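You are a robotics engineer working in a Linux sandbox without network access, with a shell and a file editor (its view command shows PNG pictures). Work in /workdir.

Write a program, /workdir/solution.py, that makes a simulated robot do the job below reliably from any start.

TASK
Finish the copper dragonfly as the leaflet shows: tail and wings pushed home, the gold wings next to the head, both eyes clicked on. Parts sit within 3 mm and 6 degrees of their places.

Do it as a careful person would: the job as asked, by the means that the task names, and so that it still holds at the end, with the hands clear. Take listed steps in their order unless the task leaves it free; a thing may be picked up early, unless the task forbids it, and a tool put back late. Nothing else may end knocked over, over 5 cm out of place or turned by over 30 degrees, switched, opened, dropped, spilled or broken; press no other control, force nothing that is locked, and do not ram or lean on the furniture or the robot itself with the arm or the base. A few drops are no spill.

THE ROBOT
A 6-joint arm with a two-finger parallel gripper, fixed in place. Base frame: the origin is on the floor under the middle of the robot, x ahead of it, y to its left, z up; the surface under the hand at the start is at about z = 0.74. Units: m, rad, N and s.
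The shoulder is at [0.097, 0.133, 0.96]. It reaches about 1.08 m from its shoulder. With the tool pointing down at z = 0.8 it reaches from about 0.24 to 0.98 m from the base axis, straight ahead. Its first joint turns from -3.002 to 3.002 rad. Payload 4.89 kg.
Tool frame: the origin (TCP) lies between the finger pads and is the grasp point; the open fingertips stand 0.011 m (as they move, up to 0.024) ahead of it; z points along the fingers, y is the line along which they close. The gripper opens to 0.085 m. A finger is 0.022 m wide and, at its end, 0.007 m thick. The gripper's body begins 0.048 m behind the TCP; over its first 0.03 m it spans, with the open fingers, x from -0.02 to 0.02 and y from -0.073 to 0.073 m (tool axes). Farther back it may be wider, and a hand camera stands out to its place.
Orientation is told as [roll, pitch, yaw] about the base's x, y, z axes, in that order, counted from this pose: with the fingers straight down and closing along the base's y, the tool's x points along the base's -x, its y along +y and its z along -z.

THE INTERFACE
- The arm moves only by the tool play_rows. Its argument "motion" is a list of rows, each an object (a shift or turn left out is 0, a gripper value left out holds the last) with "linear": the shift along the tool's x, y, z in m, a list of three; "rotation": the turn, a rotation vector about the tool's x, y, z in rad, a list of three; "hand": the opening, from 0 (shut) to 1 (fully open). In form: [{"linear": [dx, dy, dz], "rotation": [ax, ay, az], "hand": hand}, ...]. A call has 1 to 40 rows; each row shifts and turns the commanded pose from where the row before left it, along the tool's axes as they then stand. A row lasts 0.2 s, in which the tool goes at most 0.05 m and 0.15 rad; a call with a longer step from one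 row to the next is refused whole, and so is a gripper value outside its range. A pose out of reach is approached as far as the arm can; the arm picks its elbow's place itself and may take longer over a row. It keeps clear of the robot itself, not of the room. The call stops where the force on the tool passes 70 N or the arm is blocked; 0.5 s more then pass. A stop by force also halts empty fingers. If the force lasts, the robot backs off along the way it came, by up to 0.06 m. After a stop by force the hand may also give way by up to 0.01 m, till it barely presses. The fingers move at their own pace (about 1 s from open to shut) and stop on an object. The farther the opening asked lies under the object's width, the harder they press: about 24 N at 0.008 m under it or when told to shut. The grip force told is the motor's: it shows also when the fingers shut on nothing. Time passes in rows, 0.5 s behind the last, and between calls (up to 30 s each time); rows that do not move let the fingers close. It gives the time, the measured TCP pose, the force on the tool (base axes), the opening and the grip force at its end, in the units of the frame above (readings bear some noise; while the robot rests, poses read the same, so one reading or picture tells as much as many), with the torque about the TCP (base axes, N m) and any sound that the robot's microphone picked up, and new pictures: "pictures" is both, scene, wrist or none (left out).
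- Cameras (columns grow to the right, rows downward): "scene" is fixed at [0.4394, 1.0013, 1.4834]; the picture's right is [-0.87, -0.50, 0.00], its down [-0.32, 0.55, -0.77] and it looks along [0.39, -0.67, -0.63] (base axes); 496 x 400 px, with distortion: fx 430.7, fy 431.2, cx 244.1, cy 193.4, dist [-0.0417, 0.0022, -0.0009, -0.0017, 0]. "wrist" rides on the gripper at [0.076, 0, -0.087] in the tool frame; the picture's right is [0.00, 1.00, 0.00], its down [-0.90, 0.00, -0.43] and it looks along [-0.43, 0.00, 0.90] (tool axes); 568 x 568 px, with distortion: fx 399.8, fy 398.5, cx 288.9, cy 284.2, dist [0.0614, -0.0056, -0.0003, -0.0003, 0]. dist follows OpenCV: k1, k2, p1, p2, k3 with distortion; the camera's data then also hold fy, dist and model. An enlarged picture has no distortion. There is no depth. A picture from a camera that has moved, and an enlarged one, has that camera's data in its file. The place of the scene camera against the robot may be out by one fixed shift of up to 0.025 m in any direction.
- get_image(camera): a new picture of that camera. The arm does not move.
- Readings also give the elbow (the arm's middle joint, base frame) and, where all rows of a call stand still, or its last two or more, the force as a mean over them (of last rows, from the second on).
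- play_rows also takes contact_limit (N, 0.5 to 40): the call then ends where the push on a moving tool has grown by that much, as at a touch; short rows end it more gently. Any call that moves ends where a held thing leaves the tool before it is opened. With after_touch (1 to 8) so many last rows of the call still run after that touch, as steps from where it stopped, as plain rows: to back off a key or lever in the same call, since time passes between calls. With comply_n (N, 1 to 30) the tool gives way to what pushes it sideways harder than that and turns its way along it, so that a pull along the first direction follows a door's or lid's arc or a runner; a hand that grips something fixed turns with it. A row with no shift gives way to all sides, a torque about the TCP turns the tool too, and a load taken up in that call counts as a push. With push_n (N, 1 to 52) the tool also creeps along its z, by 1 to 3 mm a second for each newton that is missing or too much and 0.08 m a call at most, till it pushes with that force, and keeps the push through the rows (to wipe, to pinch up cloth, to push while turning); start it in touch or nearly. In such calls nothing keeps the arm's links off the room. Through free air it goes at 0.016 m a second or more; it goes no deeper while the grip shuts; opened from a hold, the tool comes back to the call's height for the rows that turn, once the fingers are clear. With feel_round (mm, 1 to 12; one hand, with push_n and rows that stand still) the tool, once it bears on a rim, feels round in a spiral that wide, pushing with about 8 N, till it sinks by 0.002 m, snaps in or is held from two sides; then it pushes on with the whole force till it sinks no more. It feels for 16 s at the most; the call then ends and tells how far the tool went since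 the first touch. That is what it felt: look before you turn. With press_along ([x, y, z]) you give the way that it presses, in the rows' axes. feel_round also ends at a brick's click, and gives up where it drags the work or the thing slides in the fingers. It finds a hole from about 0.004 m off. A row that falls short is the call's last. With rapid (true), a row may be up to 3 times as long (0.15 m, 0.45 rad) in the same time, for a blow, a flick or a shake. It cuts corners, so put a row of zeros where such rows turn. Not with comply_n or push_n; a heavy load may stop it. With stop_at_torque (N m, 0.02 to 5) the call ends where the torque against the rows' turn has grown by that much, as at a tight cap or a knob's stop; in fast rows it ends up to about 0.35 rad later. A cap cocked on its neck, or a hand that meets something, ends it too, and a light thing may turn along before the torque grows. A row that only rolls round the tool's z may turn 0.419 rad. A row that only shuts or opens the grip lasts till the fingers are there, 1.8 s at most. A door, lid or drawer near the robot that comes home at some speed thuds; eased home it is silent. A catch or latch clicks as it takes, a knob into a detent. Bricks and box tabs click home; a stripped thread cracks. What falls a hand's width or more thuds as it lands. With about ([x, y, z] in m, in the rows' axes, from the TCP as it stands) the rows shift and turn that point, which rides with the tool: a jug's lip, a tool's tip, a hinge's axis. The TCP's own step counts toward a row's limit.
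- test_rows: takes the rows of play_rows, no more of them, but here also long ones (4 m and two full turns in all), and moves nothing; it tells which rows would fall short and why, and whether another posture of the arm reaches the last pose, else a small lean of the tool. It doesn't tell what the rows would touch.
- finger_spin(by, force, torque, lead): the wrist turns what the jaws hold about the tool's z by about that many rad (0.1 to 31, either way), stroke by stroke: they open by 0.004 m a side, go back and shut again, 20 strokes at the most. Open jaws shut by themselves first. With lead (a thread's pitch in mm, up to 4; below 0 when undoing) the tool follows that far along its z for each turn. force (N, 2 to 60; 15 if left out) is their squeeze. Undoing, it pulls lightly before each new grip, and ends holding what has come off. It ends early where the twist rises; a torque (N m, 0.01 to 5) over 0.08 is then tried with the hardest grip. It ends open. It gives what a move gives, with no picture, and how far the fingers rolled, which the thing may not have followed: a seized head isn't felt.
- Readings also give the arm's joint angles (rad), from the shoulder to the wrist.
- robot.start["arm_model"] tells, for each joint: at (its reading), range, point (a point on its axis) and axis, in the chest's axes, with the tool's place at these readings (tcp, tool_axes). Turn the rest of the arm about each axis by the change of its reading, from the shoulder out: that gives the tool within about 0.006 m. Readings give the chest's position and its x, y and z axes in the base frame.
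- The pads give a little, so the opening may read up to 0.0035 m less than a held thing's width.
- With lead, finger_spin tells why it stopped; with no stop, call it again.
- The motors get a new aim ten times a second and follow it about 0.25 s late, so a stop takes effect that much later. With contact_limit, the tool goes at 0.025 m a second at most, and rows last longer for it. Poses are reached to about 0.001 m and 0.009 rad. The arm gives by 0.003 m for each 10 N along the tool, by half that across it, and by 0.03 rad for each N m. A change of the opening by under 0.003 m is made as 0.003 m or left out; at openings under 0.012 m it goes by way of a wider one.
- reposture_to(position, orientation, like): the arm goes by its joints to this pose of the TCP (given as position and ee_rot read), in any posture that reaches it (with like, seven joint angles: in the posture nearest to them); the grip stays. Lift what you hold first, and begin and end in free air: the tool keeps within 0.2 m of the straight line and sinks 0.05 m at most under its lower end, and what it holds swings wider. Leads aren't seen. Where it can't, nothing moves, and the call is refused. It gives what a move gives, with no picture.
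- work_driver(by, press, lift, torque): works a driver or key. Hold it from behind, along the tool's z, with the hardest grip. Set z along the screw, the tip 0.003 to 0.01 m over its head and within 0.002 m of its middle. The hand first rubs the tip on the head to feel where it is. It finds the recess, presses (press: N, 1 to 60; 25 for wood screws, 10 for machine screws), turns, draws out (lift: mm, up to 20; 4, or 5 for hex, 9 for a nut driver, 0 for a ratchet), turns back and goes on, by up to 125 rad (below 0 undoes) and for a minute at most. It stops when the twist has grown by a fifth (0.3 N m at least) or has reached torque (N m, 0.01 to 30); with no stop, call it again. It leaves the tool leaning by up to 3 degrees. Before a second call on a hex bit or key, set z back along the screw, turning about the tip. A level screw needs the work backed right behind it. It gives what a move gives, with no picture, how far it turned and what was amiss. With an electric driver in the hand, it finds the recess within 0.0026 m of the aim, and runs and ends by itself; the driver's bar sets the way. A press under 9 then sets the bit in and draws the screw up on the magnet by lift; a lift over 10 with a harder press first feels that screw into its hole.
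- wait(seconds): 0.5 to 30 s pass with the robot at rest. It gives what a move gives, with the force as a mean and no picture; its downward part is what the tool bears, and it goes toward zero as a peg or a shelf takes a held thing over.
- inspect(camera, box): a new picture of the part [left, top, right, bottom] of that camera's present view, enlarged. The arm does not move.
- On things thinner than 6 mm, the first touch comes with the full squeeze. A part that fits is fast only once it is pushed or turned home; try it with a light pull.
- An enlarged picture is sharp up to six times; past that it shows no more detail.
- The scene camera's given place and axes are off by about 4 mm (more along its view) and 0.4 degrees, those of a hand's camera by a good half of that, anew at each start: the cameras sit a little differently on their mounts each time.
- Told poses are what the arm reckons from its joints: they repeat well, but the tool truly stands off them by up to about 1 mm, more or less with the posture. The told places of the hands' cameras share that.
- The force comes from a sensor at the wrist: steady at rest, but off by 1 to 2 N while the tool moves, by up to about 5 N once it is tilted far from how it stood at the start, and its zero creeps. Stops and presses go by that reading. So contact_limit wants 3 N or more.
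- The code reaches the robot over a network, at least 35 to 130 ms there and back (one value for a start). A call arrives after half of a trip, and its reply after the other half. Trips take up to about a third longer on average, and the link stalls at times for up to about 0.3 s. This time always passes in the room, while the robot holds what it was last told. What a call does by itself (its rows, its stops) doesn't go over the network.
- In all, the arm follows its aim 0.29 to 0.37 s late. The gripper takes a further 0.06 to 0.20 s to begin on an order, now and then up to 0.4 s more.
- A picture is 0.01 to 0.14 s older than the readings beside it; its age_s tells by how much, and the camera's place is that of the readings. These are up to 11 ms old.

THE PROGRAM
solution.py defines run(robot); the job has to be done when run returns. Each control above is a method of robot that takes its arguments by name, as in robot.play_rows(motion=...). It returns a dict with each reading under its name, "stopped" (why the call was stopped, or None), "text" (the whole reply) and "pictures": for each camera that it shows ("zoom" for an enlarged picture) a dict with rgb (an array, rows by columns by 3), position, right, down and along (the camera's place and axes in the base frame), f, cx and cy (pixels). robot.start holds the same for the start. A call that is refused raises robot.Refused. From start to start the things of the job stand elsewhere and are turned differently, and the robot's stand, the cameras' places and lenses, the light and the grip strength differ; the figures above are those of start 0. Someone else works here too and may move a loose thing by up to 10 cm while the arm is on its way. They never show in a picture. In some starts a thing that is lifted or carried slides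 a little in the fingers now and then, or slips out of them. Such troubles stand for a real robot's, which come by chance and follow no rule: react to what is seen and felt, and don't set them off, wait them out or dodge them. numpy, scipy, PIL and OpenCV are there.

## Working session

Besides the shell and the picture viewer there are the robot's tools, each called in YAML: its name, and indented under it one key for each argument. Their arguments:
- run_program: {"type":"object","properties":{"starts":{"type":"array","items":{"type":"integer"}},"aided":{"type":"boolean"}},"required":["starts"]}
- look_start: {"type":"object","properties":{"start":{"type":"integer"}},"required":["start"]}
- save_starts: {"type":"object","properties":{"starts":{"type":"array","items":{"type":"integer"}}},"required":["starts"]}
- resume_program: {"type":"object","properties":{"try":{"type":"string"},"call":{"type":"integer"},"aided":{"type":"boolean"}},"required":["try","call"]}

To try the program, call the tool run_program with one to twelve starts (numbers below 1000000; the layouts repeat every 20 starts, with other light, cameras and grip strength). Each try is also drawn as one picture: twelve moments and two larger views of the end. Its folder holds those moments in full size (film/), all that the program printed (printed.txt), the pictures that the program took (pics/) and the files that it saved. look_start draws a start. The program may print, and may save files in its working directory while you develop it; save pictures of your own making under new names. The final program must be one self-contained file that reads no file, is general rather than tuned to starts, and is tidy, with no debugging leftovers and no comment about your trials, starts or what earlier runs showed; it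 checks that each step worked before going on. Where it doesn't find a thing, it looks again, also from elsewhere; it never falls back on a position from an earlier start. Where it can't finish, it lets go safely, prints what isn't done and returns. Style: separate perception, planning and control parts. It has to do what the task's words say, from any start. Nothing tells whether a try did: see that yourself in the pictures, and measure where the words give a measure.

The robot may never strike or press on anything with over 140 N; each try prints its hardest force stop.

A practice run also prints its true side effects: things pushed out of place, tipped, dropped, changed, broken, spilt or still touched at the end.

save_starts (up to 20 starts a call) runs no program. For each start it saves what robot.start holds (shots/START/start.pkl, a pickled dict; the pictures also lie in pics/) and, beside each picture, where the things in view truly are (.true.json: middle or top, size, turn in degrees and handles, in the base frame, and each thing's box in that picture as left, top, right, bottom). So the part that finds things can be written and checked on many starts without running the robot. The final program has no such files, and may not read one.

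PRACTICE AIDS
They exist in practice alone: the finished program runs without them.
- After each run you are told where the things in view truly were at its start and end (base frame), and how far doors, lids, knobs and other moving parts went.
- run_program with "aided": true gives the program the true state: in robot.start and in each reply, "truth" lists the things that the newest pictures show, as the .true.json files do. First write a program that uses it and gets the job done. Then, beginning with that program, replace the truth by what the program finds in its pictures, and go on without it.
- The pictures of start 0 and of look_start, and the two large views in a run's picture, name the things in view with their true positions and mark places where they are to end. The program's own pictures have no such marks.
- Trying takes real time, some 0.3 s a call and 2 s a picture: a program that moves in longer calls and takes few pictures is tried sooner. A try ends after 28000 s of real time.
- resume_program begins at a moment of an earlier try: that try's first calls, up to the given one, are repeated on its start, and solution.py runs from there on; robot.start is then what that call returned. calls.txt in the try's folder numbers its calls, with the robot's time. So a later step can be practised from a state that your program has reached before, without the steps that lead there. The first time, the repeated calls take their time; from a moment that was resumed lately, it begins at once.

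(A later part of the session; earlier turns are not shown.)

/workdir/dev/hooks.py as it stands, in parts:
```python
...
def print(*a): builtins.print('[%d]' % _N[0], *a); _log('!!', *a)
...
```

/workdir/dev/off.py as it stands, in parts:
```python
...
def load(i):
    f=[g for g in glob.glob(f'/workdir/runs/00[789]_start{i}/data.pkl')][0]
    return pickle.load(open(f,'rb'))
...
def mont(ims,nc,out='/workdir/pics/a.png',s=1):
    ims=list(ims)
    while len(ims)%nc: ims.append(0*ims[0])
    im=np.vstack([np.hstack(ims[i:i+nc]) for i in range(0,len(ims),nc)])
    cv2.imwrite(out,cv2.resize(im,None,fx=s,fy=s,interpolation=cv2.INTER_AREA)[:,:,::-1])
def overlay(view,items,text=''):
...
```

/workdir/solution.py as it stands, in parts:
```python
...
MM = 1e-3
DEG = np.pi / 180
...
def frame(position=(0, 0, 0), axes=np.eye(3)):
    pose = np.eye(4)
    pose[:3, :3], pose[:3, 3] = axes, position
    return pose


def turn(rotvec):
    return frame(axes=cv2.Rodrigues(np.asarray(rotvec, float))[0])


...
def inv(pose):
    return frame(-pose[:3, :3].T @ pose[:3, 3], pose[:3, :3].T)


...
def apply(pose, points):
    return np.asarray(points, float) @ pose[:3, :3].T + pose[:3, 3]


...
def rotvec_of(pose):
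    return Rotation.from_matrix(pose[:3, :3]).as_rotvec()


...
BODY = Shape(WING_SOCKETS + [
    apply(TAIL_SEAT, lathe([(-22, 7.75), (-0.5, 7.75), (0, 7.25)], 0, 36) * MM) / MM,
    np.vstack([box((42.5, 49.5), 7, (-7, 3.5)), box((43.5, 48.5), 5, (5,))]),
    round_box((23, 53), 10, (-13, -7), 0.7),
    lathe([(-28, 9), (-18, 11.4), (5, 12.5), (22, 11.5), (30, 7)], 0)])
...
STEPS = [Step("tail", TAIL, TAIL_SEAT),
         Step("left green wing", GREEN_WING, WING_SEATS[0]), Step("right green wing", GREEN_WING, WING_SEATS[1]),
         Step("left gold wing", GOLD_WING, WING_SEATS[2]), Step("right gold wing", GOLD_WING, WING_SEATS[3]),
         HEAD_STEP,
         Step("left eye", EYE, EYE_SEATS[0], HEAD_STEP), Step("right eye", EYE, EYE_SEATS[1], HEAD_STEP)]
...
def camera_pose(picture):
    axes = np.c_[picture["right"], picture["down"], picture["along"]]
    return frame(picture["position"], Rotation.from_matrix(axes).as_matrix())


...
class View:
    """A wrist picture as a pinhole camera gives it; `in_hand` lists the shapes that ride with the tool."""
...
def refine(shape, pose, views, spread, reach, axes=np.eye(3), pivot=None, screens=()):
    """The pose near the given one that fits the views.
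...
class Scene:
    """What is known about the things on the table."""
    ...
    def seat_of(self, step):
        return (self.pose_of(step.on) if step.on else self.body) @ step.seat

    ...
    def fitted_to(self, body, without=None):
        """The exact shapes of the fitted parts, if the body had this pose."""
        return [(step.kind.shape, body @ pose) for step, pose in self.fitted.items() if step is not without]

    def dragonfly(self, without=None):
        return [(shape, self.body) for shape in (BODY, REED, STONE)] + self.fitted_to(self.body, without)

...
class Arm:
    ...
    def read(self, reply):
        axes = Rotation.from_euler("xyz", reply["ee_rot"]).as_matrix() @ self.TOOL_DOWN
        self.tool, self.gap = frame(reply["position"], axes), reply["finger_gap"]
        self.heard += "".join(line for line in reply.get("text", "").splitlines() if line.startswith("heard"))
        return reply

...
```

```bash
cd /workdir && cp solution.py dev/probe_roll.py && cp dev/final_v10.py solution.py && md5sum solution.py && cat > dev/measure4.py <<'E'
exec(open('/workdir/dev/off.py').read())
import json
np.set_printoptions(precision=1,suppress=True,linewidth=200,floatmode='fixed')
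body=frame((.827,.177,.88))@turn(Z*(5-90)*DEG); sc=Scene(); sc.body=body
for st in STEPS: sc.fitted[st]=inv(body)@sc.seat_of(st)@turn(Y*2*DEG*st.kind.racked)
views=[]
for f in sorted(glob.glob('/workdir/runs/040_start110/pics/*_zoom.json'))[-6:]:
    p=json.load(open(f)); p['rgb']=cv2.imread(f[:-4]+'png')[:,:,::-1]
    cam=camera_pose(p); w=View(p,cam,cam,[]); b=body
    for reach in (7,4):
        fit=refine(BODY,b,[w],(4,4,3,.3,.3,1),reach*MM,screens=sc.fitted_to(b)); b=fit.pose
    w.camera=body@inv(b)@cam; views.append(w); print('body %.2f'%fit.score)
ims=[]
for st,vs in ((STEPS[3],views[:3]),(STEPS[4],views[3:])):
    seat=sc.seat_of(st); k=st.kind
    for r0 in (-3,0,3):
        fit=refine(k.shape,seat@turn(Y*2*DEG)@turn(X*r0*DEG),vs,(2,.4,.4,4,2,2),3*MM,seat[:3,:3],seat[:3,3],sc.dragonfly(without=st))
        rel=inv(seat)@fit.pose; print(st.name,r0,(apply(rel,k.shape.middle)-k.shape.middle)/MM,rotvec_of(rel)/DEG,'%.2f'%fit.score)
    ims+=[overlay(w,[(k.shape,fit.pose)]) for w in vs]
mont(ims,3,s=.8)
E
python dev/measure4.py
```

```text
9a46ad96fdfc81f5cbfbe10024697b56  solution.py
body 0.91
body 0.94
body 0.95
body 0.95
body 0.92
body 0.93
left gold wing -3 [-0.0  0.1 -1.9] [0.1 1.8 0.1] 0.80
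left gold wing 0 [-0.1  0.1 -1.9] [0.1 1.8 0.1] 0.80
left gold wing 3 [-0.1  0.1 -1.9] [0.1 1.8 0.1] 0.79
right gold wing -3 [ 0.7 -0.7 -1.9] [-0.1  1.7 -0.4] 0.92
right gold wing 0 [ 0.7 -0.7 -1.9] [-0.1  1.7 -0.4] 0.91
right gold wing 3 [ 0.7 -0.7 -1.9] [-0.1  1.7 -0.4] 0.91
```

View /workdir/pics/a.png

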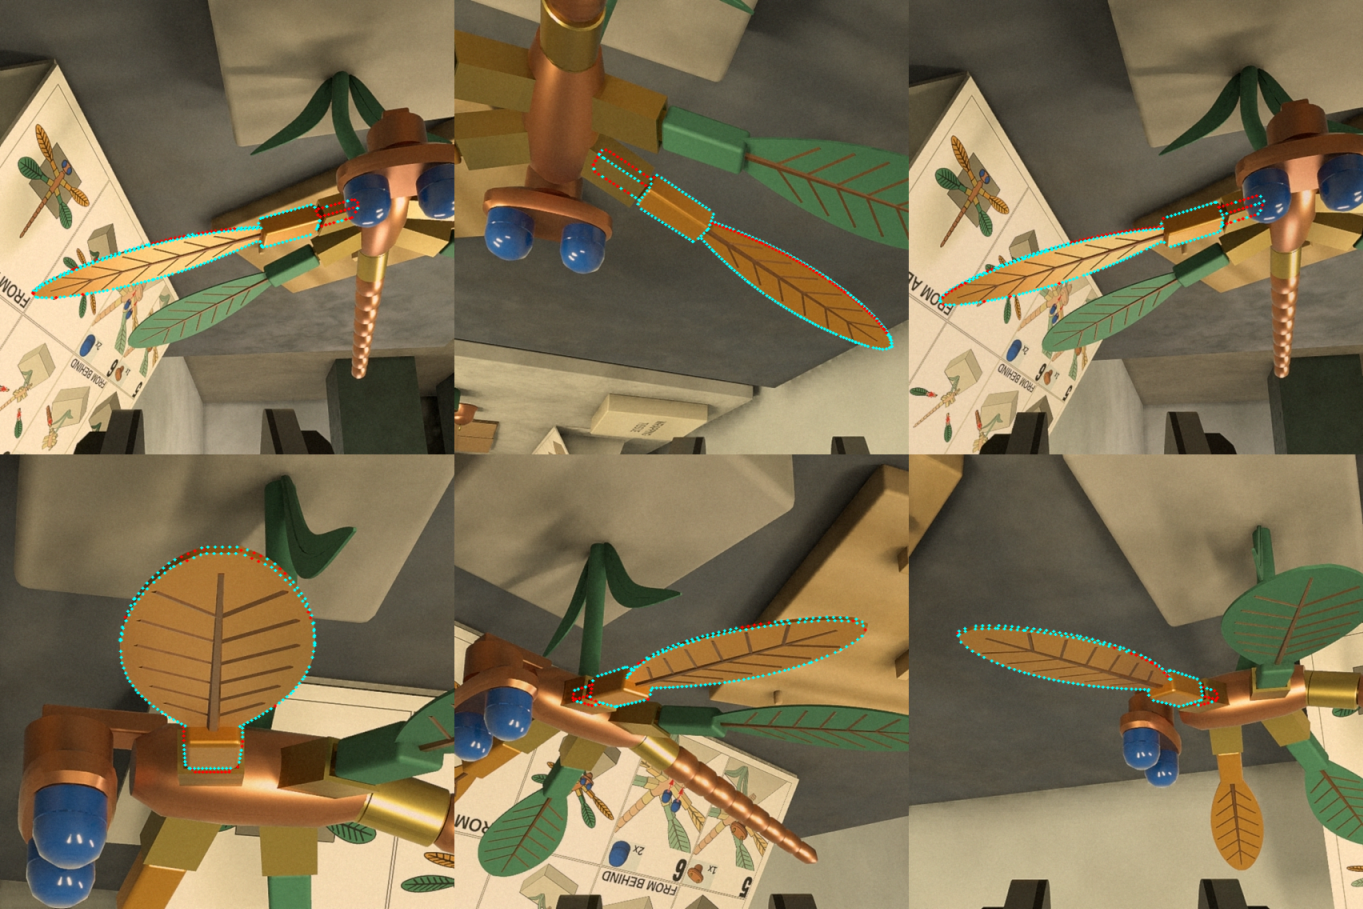

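run_program:
  starts: [120,122,123,113,155]

```text
start 120: the program ran to its end; ended at 1115 s after 487 calls; force stops 0; side effects: none; picture: runs/041_start120/film.png
truly, at the start (base frame, m): dragonfly body middle [0.787, 0.286, 0.817], turned -178.0 degrees; narrow gold wing middle [0.734, 0.567, 0.774], turned 71.0 degrees; narrow gold wing middle [0.74, -0.013, 0.774], turned -55.0 degrees; broad green wing middle [0.812, 0.532, 0.774], turned 71.0 degrees; broad green wing middle [0.806, 0.042, 0.774], turned -55.0 degrees; jointed tail middle [0.877, 0.088, 0.774], turned -55.0 degrees; dragonfly head middle [0.874, 0.38, 0.754], turned -180.0 degrees; bead eye middle [0.684, 0.275, 0.748], turned 151.0 degrees; bead eye middle [0.651, 0.22, 0.748], turned 22.0 degrees; tail board middle [0.805, 0.038, 0.757], turned -55.0 degrees
truly, at the end (base frame, m): dragonfly body middle [0.787, 0.286, 0.817], turned -178.0 degrees; narrow gold wing middle [0.871, 0.315, 0.905], turned 13.0 degrees; narrow gold wing middle [0.702, 0.31, 0.905], turned 171.0 degrees; broad green wing middle [0.864, 0.259, 0.903], turned -13.0 degrees; broad green wing middle [0.712, 0.254, 0.903], turned -163.0 degrees; jointed tail middle [0.791, 0.188, 0.899], turned -88.0 degrees; dragonfly head middle [0.786, 0.332, 0.887], turned 1.0 degrees; bead eye middle [0.799, 0.332, 0.904], turned 56.0 degrees; bead eye middle [0.772, 0.332, 0.904], turned 12.0 degrees; head board middle [0.81, 0.535, 0.756], turned -109.0 degrees; tail board middle [0.805, 0.038, 0.757], turned -55.0 degrees; dragonfly leaflet middle [1.082, 0.578, 0.873], turned -91.0 degrees
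Looking again, as the eye slipped out of the fingers.
Looking again, as the eye slipped out of the fingers.
Looking again, as the eye slipped out of the fingers.
The dragonfly is finished.

start 122: the program ran to its end; ended at 746 s after 326 calls; force stops 0; side effects: none; picture: runs/041_start122/film.png
truly, at the start (base frame, m): dragonfly body middle [0.693, 0.253, 0.817], turned -10.0 degrees; narrow gold wing middle [0.554, 0.491, 0.774], turned 106.0 degrees; narrow gold wing middle [0.666, 0.003, 0.774], turned -72.0 degrees; broad green wing middle [0.638, 0.507, 0.774], turned 106.0 degrees; broad green wing middle [0.745, 0.036, 0.774], turned -72.0 degrees; jointed tail middle [0.826, 0.06, 0.774], turned -72.0 degrees; dragonfly head middle [0.729, 0.363, 0.752], turned 11.0 degrees; bead eye middle [0.487, 0.285, 0.748], turned -7.0 degrees; bead eye middle [0.529, 0.307, 0.748], turned 158.0 degrees; tail board middle [0.743, 0.033, 0.757], turned -72.0 degrees
truly, at the end (base frame, m): dragonfly body middle [0.693, 0.253, 0.817], turned -10.0 degrees; narrow gold wing middle [0.606, 0.241, 0.905], turned -179.0 degrees; narrow gold wing middle [0.772, 0.212, 0.905], turned -21.0 degrees; broad green wing middle [0.623, 0.295, 0.903], turned 155.0 degrees; broad green wing middle [0.773, 0.269, 0.903], turned 5.0 degrees; jointed tail middle [0.709, 0.349, 0.899], turned 81.0 degrees; dragonfly head middle [0.685, 0.207, 0.887], turned -10.0 degrees; bead eye middle [0.672, 0.21, 0.904], turned 98.0 degrees; bead eye middle [0.699, 0.205, 0.904], turned -99.0 degrees; tail board middle [0.743, 0.033, 0.757], turned -72.0 degrees; head board middle [0.635, 0.509, 0.756], turned -74.0 degrees
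Looking again, as the head is not where it was.
The dragonfly is finished.

start 123: the program ran to its end; ended at 686 s after 315 calls; force stops 0; side effects: none; picture: runs/041_start123/film.png
truly, at the start (base frame, m): dragonfly body middle [0.708, 0.15, 0.817], turned 101.0 degrees; narrow gold wing middle [0.536, 0.449, 0.774], turned 78.0 degrees; narrow gold wing middle [0.708, -0.101, 0.774], turned -81.0 degrees; broad green wing middle [0.617, 0.425, 0.774], turned 78.0 degrees; broad green wing middle [0.791, -0.08, 0.774], turned -81.0 degrees; jointed tail middle [0.875, -0.07, 0.774], turned -81.0 degrees; dragonfly head middle [0.693, 0.37, 0.772], turned -102.0 degrees; bead eye middle [0.584, 0.208, 0.748], turned -76.0 degrees; bead eye middle [0.568, 0.137, 0.748], turned 37.0 degrees; tail board middle [0.789, -0.083, 0.757], turned -81.0 degrees
truly, at the end (base frame, m): dragonfly body middle [0.708, 0.15, 0.817], turned 101.0 degrees; narrow gold wing middle [0.751, 0.072, 0.905], turned -68.0 degrees; narrow gold wing middle [0.717, 0.237, 0.905], turned 90.0 degrees; broad green wing middle [0.694, 0.069, 0.903], turned -94.0 degrees; broad green wing middle [0.664, 0.218, 0.903], turned 116.0 degrees; jointed tail middle [0.612, 0.131, 0.899], turned -169.0 degrees; dragonfly head middle [0.753, 0.159, 0.887], turned -81.0 degrees; bead eye middle [0.755, 0.145, 0.904], turned 32.0 degrees; bead eye middle [0.751, 0.172, 0.904], turned -100.0 degrees; tail board middle [0.789, -0.083, 0.757], turned -81.0 degrees; head board middle [0.615, 0.427, 0.756], turned -102.0 degrees; dragonfly leaflet middle [0.947, 0.516, 0.873], turned -82.0 degrees
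Looking again, as the eye is not where it was.
The dragonfly is finished.

start 113: the program ran to its end; ended at 665 s after 325 calls; force stops 0; side effects: none; picture: runs/041_start113/film.png
truly, at the start (base frame, m): dragonfly body middle [0.6, 0.14, 0.817], turned -86.0 degrees; narrow gold wing middle [0.476, 0.375, 0.774], turned 83.0 degrees; narrow gold wing middle [0.68, -0.129, 0.774], turned -74.0 degrees; broad green wing middle [0.56, 0.358, 0.774], turned 83.0 degrees; broad green wing middle [0.759, -0.098, 0.774], turned -74.0 degrees; jointed tail middle [0.842, -0.078, 0.774], turned -74.0 degrees; dragonfly head middle [0.649, 0.272, 0.772], turned -84.0 degrees; bead eye middle [0.501, 0.228, 0.748], turned 110.0 degrees; bead eye middle [0.567, -0.03, 0.748], turned 123.0 degrees; tail board middle [0.758, -0.102, 0.757], turned -74.0 degrees
truly, at the end (base frame, m): dragonfly body middle [0.6, 0.14, 0.817], turned -86.0 degrees; narrow gold wing middle [0.579, 0.054, 0.905], turned -97.0 degrees; narrow gold wing middle [0.568, 0.222, 0.905], turned 105.0 degrees; broad green wing middle [0.624, 0.218, 0.903], turned 79.0 degrees; broad green wing middle [0.635, 0.066, 0.903], turned -71.0 degrees; jointed tail middle [0.697, 0.147, 0.899], turned 4.0 degrees; dragonfly head middle [0.554, 0.137, 0.887], turned -86.0 degrees; bead eye middle [0.553, 0.15, 0.904], turned 25.0 degrees; bead eye middle [0.555, 0.123, 0.904], turned 4.0 degrees; head board middle [0.557, 0.36, 0.756], turned -97.0 degrees; tail board middle [0.758, -0.102, 0.757], turned -74.0 degrees
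The dragonfly is finished.

start 155: the program ran to its end; ended at 769 s after 361 calls; force stops 0; side effects: none; picture: runs/041_start155/film.png
truly, at the start (base frame, m): dragonfly body middle [0.913, 0.111, 0.817], turned -162.0 degrees; narrow gold wing middle [0.747, 0.4, 0.774], turned 97.0 degrees; narrow gold wing middle [0.775, -0.176, 0.774], turned -57.0 degrees; broad green wing middle [0.832, 0.403, 0.774], turned 97.0 degrees; broad green wing middle [0.842, -0.123, 0.774], turned -57.0 degrees; jointed tail middle [0.914, -0.078, 0.774], turned -57.0 degrees; dragonfly head middle [0.976, 0.356, 0.752], turned 105.0 degrees; bead eye middle [0.791, 0.149, 0.748], turned 68.0 degrees; bead eye middle [0.701, 0.129, 0.748], turned -72.0 degrees
truly, at the end (base frame, m): dragonfly body middle [0.914, 0.111, 0.817], turned -162.0 degrees; narrow gold wing middle [0.825, 0.111, 0.905], turned -173.0 degrees; narrow gold wing middle [0.985, 0.163, 0.905], turned 29.0 degrees; broad green wing middle [0.85, 0.06, 0.903], turned -148.0 degrees; broad green wing middle [0.995, 0.106, 0.903], turned 3.0 degrees; jointed tail middle [0.944, 0.018, 0.9], turned -72.0 degrees; dragonfly head middle [0.899, 0.155, 0.887], turned 18.0 degrees; bead eye middle [0.886, 0.151, 0.904], turned 165.0 degrees; bead eye middle [0.912, 0.159, 0.904], turned -87.0 degrees; head board middle [0.829, 0.405, 0.756], turned -83.0 degrees; tail board middle [0.841, -0.127, 0.757], turned -57.0 degrees
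The dragonfly is finished.
```

```bash
cd /workdir; cat > dev/ends_041.txt <<E
120 787 286 817 -178 871 315 905 13 702 310 905 171 864 259 903 -13 712 254 903 -163 791 188 899 -88 786 332 887 1 799 332 904 0 772 332 904 0
122 693 253 817 -10 606 241 905 -179 772 212 905 -21 623 295 903 155 773 269 903 5 709 349 899 81 685 207 887 -10 672 210 904 0 699 205 904 0
123 708 150 817 101 751 72 905 -68 717 237 905 90 694 69 903 -94 664 218 903 116 612 131 899 -169 753 159 887 -81 755 145 904 0 751 172 904 0
113 600 140 817 -86 579 54 905 -97 568 222 905 105 624 218 903 79 635 66 903 -71 697 147 899 4 554 137 887 -86 553 150 904 0 555 123 904 0
155 914 111 817 -162 825 111 905 -173 985 163 905 29 850 60 903 -148 995 106 903 3 944 18 900 -72 899 155 887 18 886 151 904 0 912 159 904 0
E
python dev/measure.py < dev/ends_041.txt; python dev/measure3.py dev/ends_041.txt | head -5
cat runs/03[78]_*/printed.txt runs/041_*/printed.txt | sed -E 's/the (left |right )?(green wing|gold wing|eye|head|tail)/X/' | sort | uniq -c; grep -l "slipped out" runs/03[78]_*/printed.txt runs/041_*/printed.txt | wc -l
md5sum solution.py runs/041_start120/solution.py; grep -nE "open\(|pickle|truth|imwrite|np\.(load|save)" solution.py; sed -n 1,25p solution.py
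```

```text
120 seats 8 raw worst 2.8 mm 1 deg, along the seat 0.8 | fit worst 2.8
122 seats 8 raw worst 2.7 mm 1 deg, along the seat 0.9 | fit worst 2.9
123 seats 8 raw worst 2.7 mm 2 deg, along the seat 0.9 | fit worst 3.0
113 seats 8 raw worst 2.4 mm 0 deg, along the seat 0.5 | fit worst 2.5
155 seats 8 raw worst 2.7 mm 1 deg, along the seat 0.8 | fit worst 2.5
120 body ['0.99', '0.95'] tail [ 0.4  0.6 -2.6] 2.7 mm 2.8 deg sc 0.94 | wings [1.8 1.8 2.5 1.9] deg [2.0 2.2 4.4 4.0] root max 0.5
122 body ['0.95', '0.95'] tail [ 0.5  0.5 -2.4] 2.5 mm 2.6 deg sc 0.95 | wings [1.9 1.6 2.1 2.5] deg [2.1 1.7 2.7 2.7] root max 0.6
123 body ['0.92', '0.96'] tail [ 0.5 -0.4 -2.7] 2.8 mm 2.7 deg sc 0.94 | wings [2.1 1.8 1.8 2.2] deg [2.6 1.9 2.0 2.3] root max 0.6
113 body ['0.96', '0.95'] tail [ 0.2  0.7 -2.2] 2.3 mm 2.6 deg sc 0.91 | wings [1.8 1.6 1.9 2.1] deg [1.9 1.5 3.2 3.5] root max 0.4
155 body ['0.94', '0.93'] tail [ 0.5 -0.0 -1.7] 1.8 mm 1.8 deg sc 0.96 | wings [2.1 1.7 2.4 1.8] deg [2.3 1.8 4.4 4.4] root max 0.5
      4 Looking again, as X can't be fitted as it sits in the fingers.
      1 Looking again, as X has slid off the pads.
      1 Looking again, as X is not to be made out in the fingers.
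      4 Looking again, as X is not where it was.
     16 Looking again, as X slipped out of the fingers.
     21 The dragonfly is finished.
6
9a46ad96fdfc81f5cbfbe10024697b56  solution.py
9a46ad96fdfc81f5cbfbe10024697b56  runs/041_start120/solution.py
"""Assembles the copper dragonfly: tail, green wings, gold wings, head, eyes.

The file has five parts: geometry, the kit's shapes, perception, planning and control.
A pose is a 4x4 matrix; lengths are in metres, except that shapes are drawn in millimetres.
"""
import copy
import itertools
from collections import Counter
from contextlib import suppress
from dataclasses import dataclass, replace
from functools import cached_property, lru_cache

import cv2
import numpy as np
from scipy import ndimage
from scipy.spatial import ConvexHull, cKDTree
from scipy.spatial.transform import Rotation

# ======================================================================================
# Geometry
# ======================================================================================

MM = 1e-3
DEG = np.pi / 180
X, Y, Z = np.eye(3)
```

View /workdir/runs/041_start120/film.png

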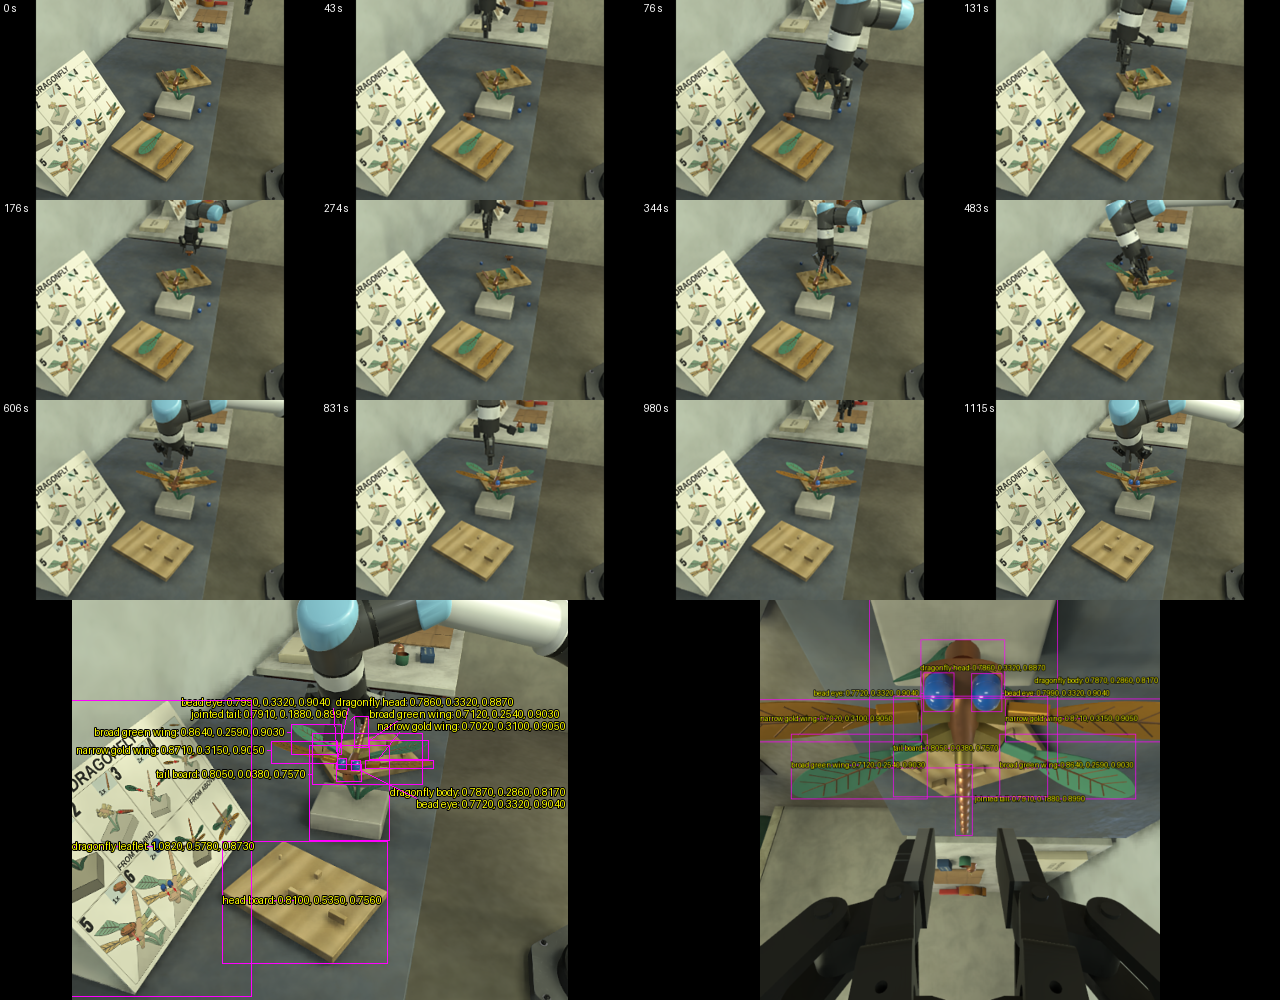

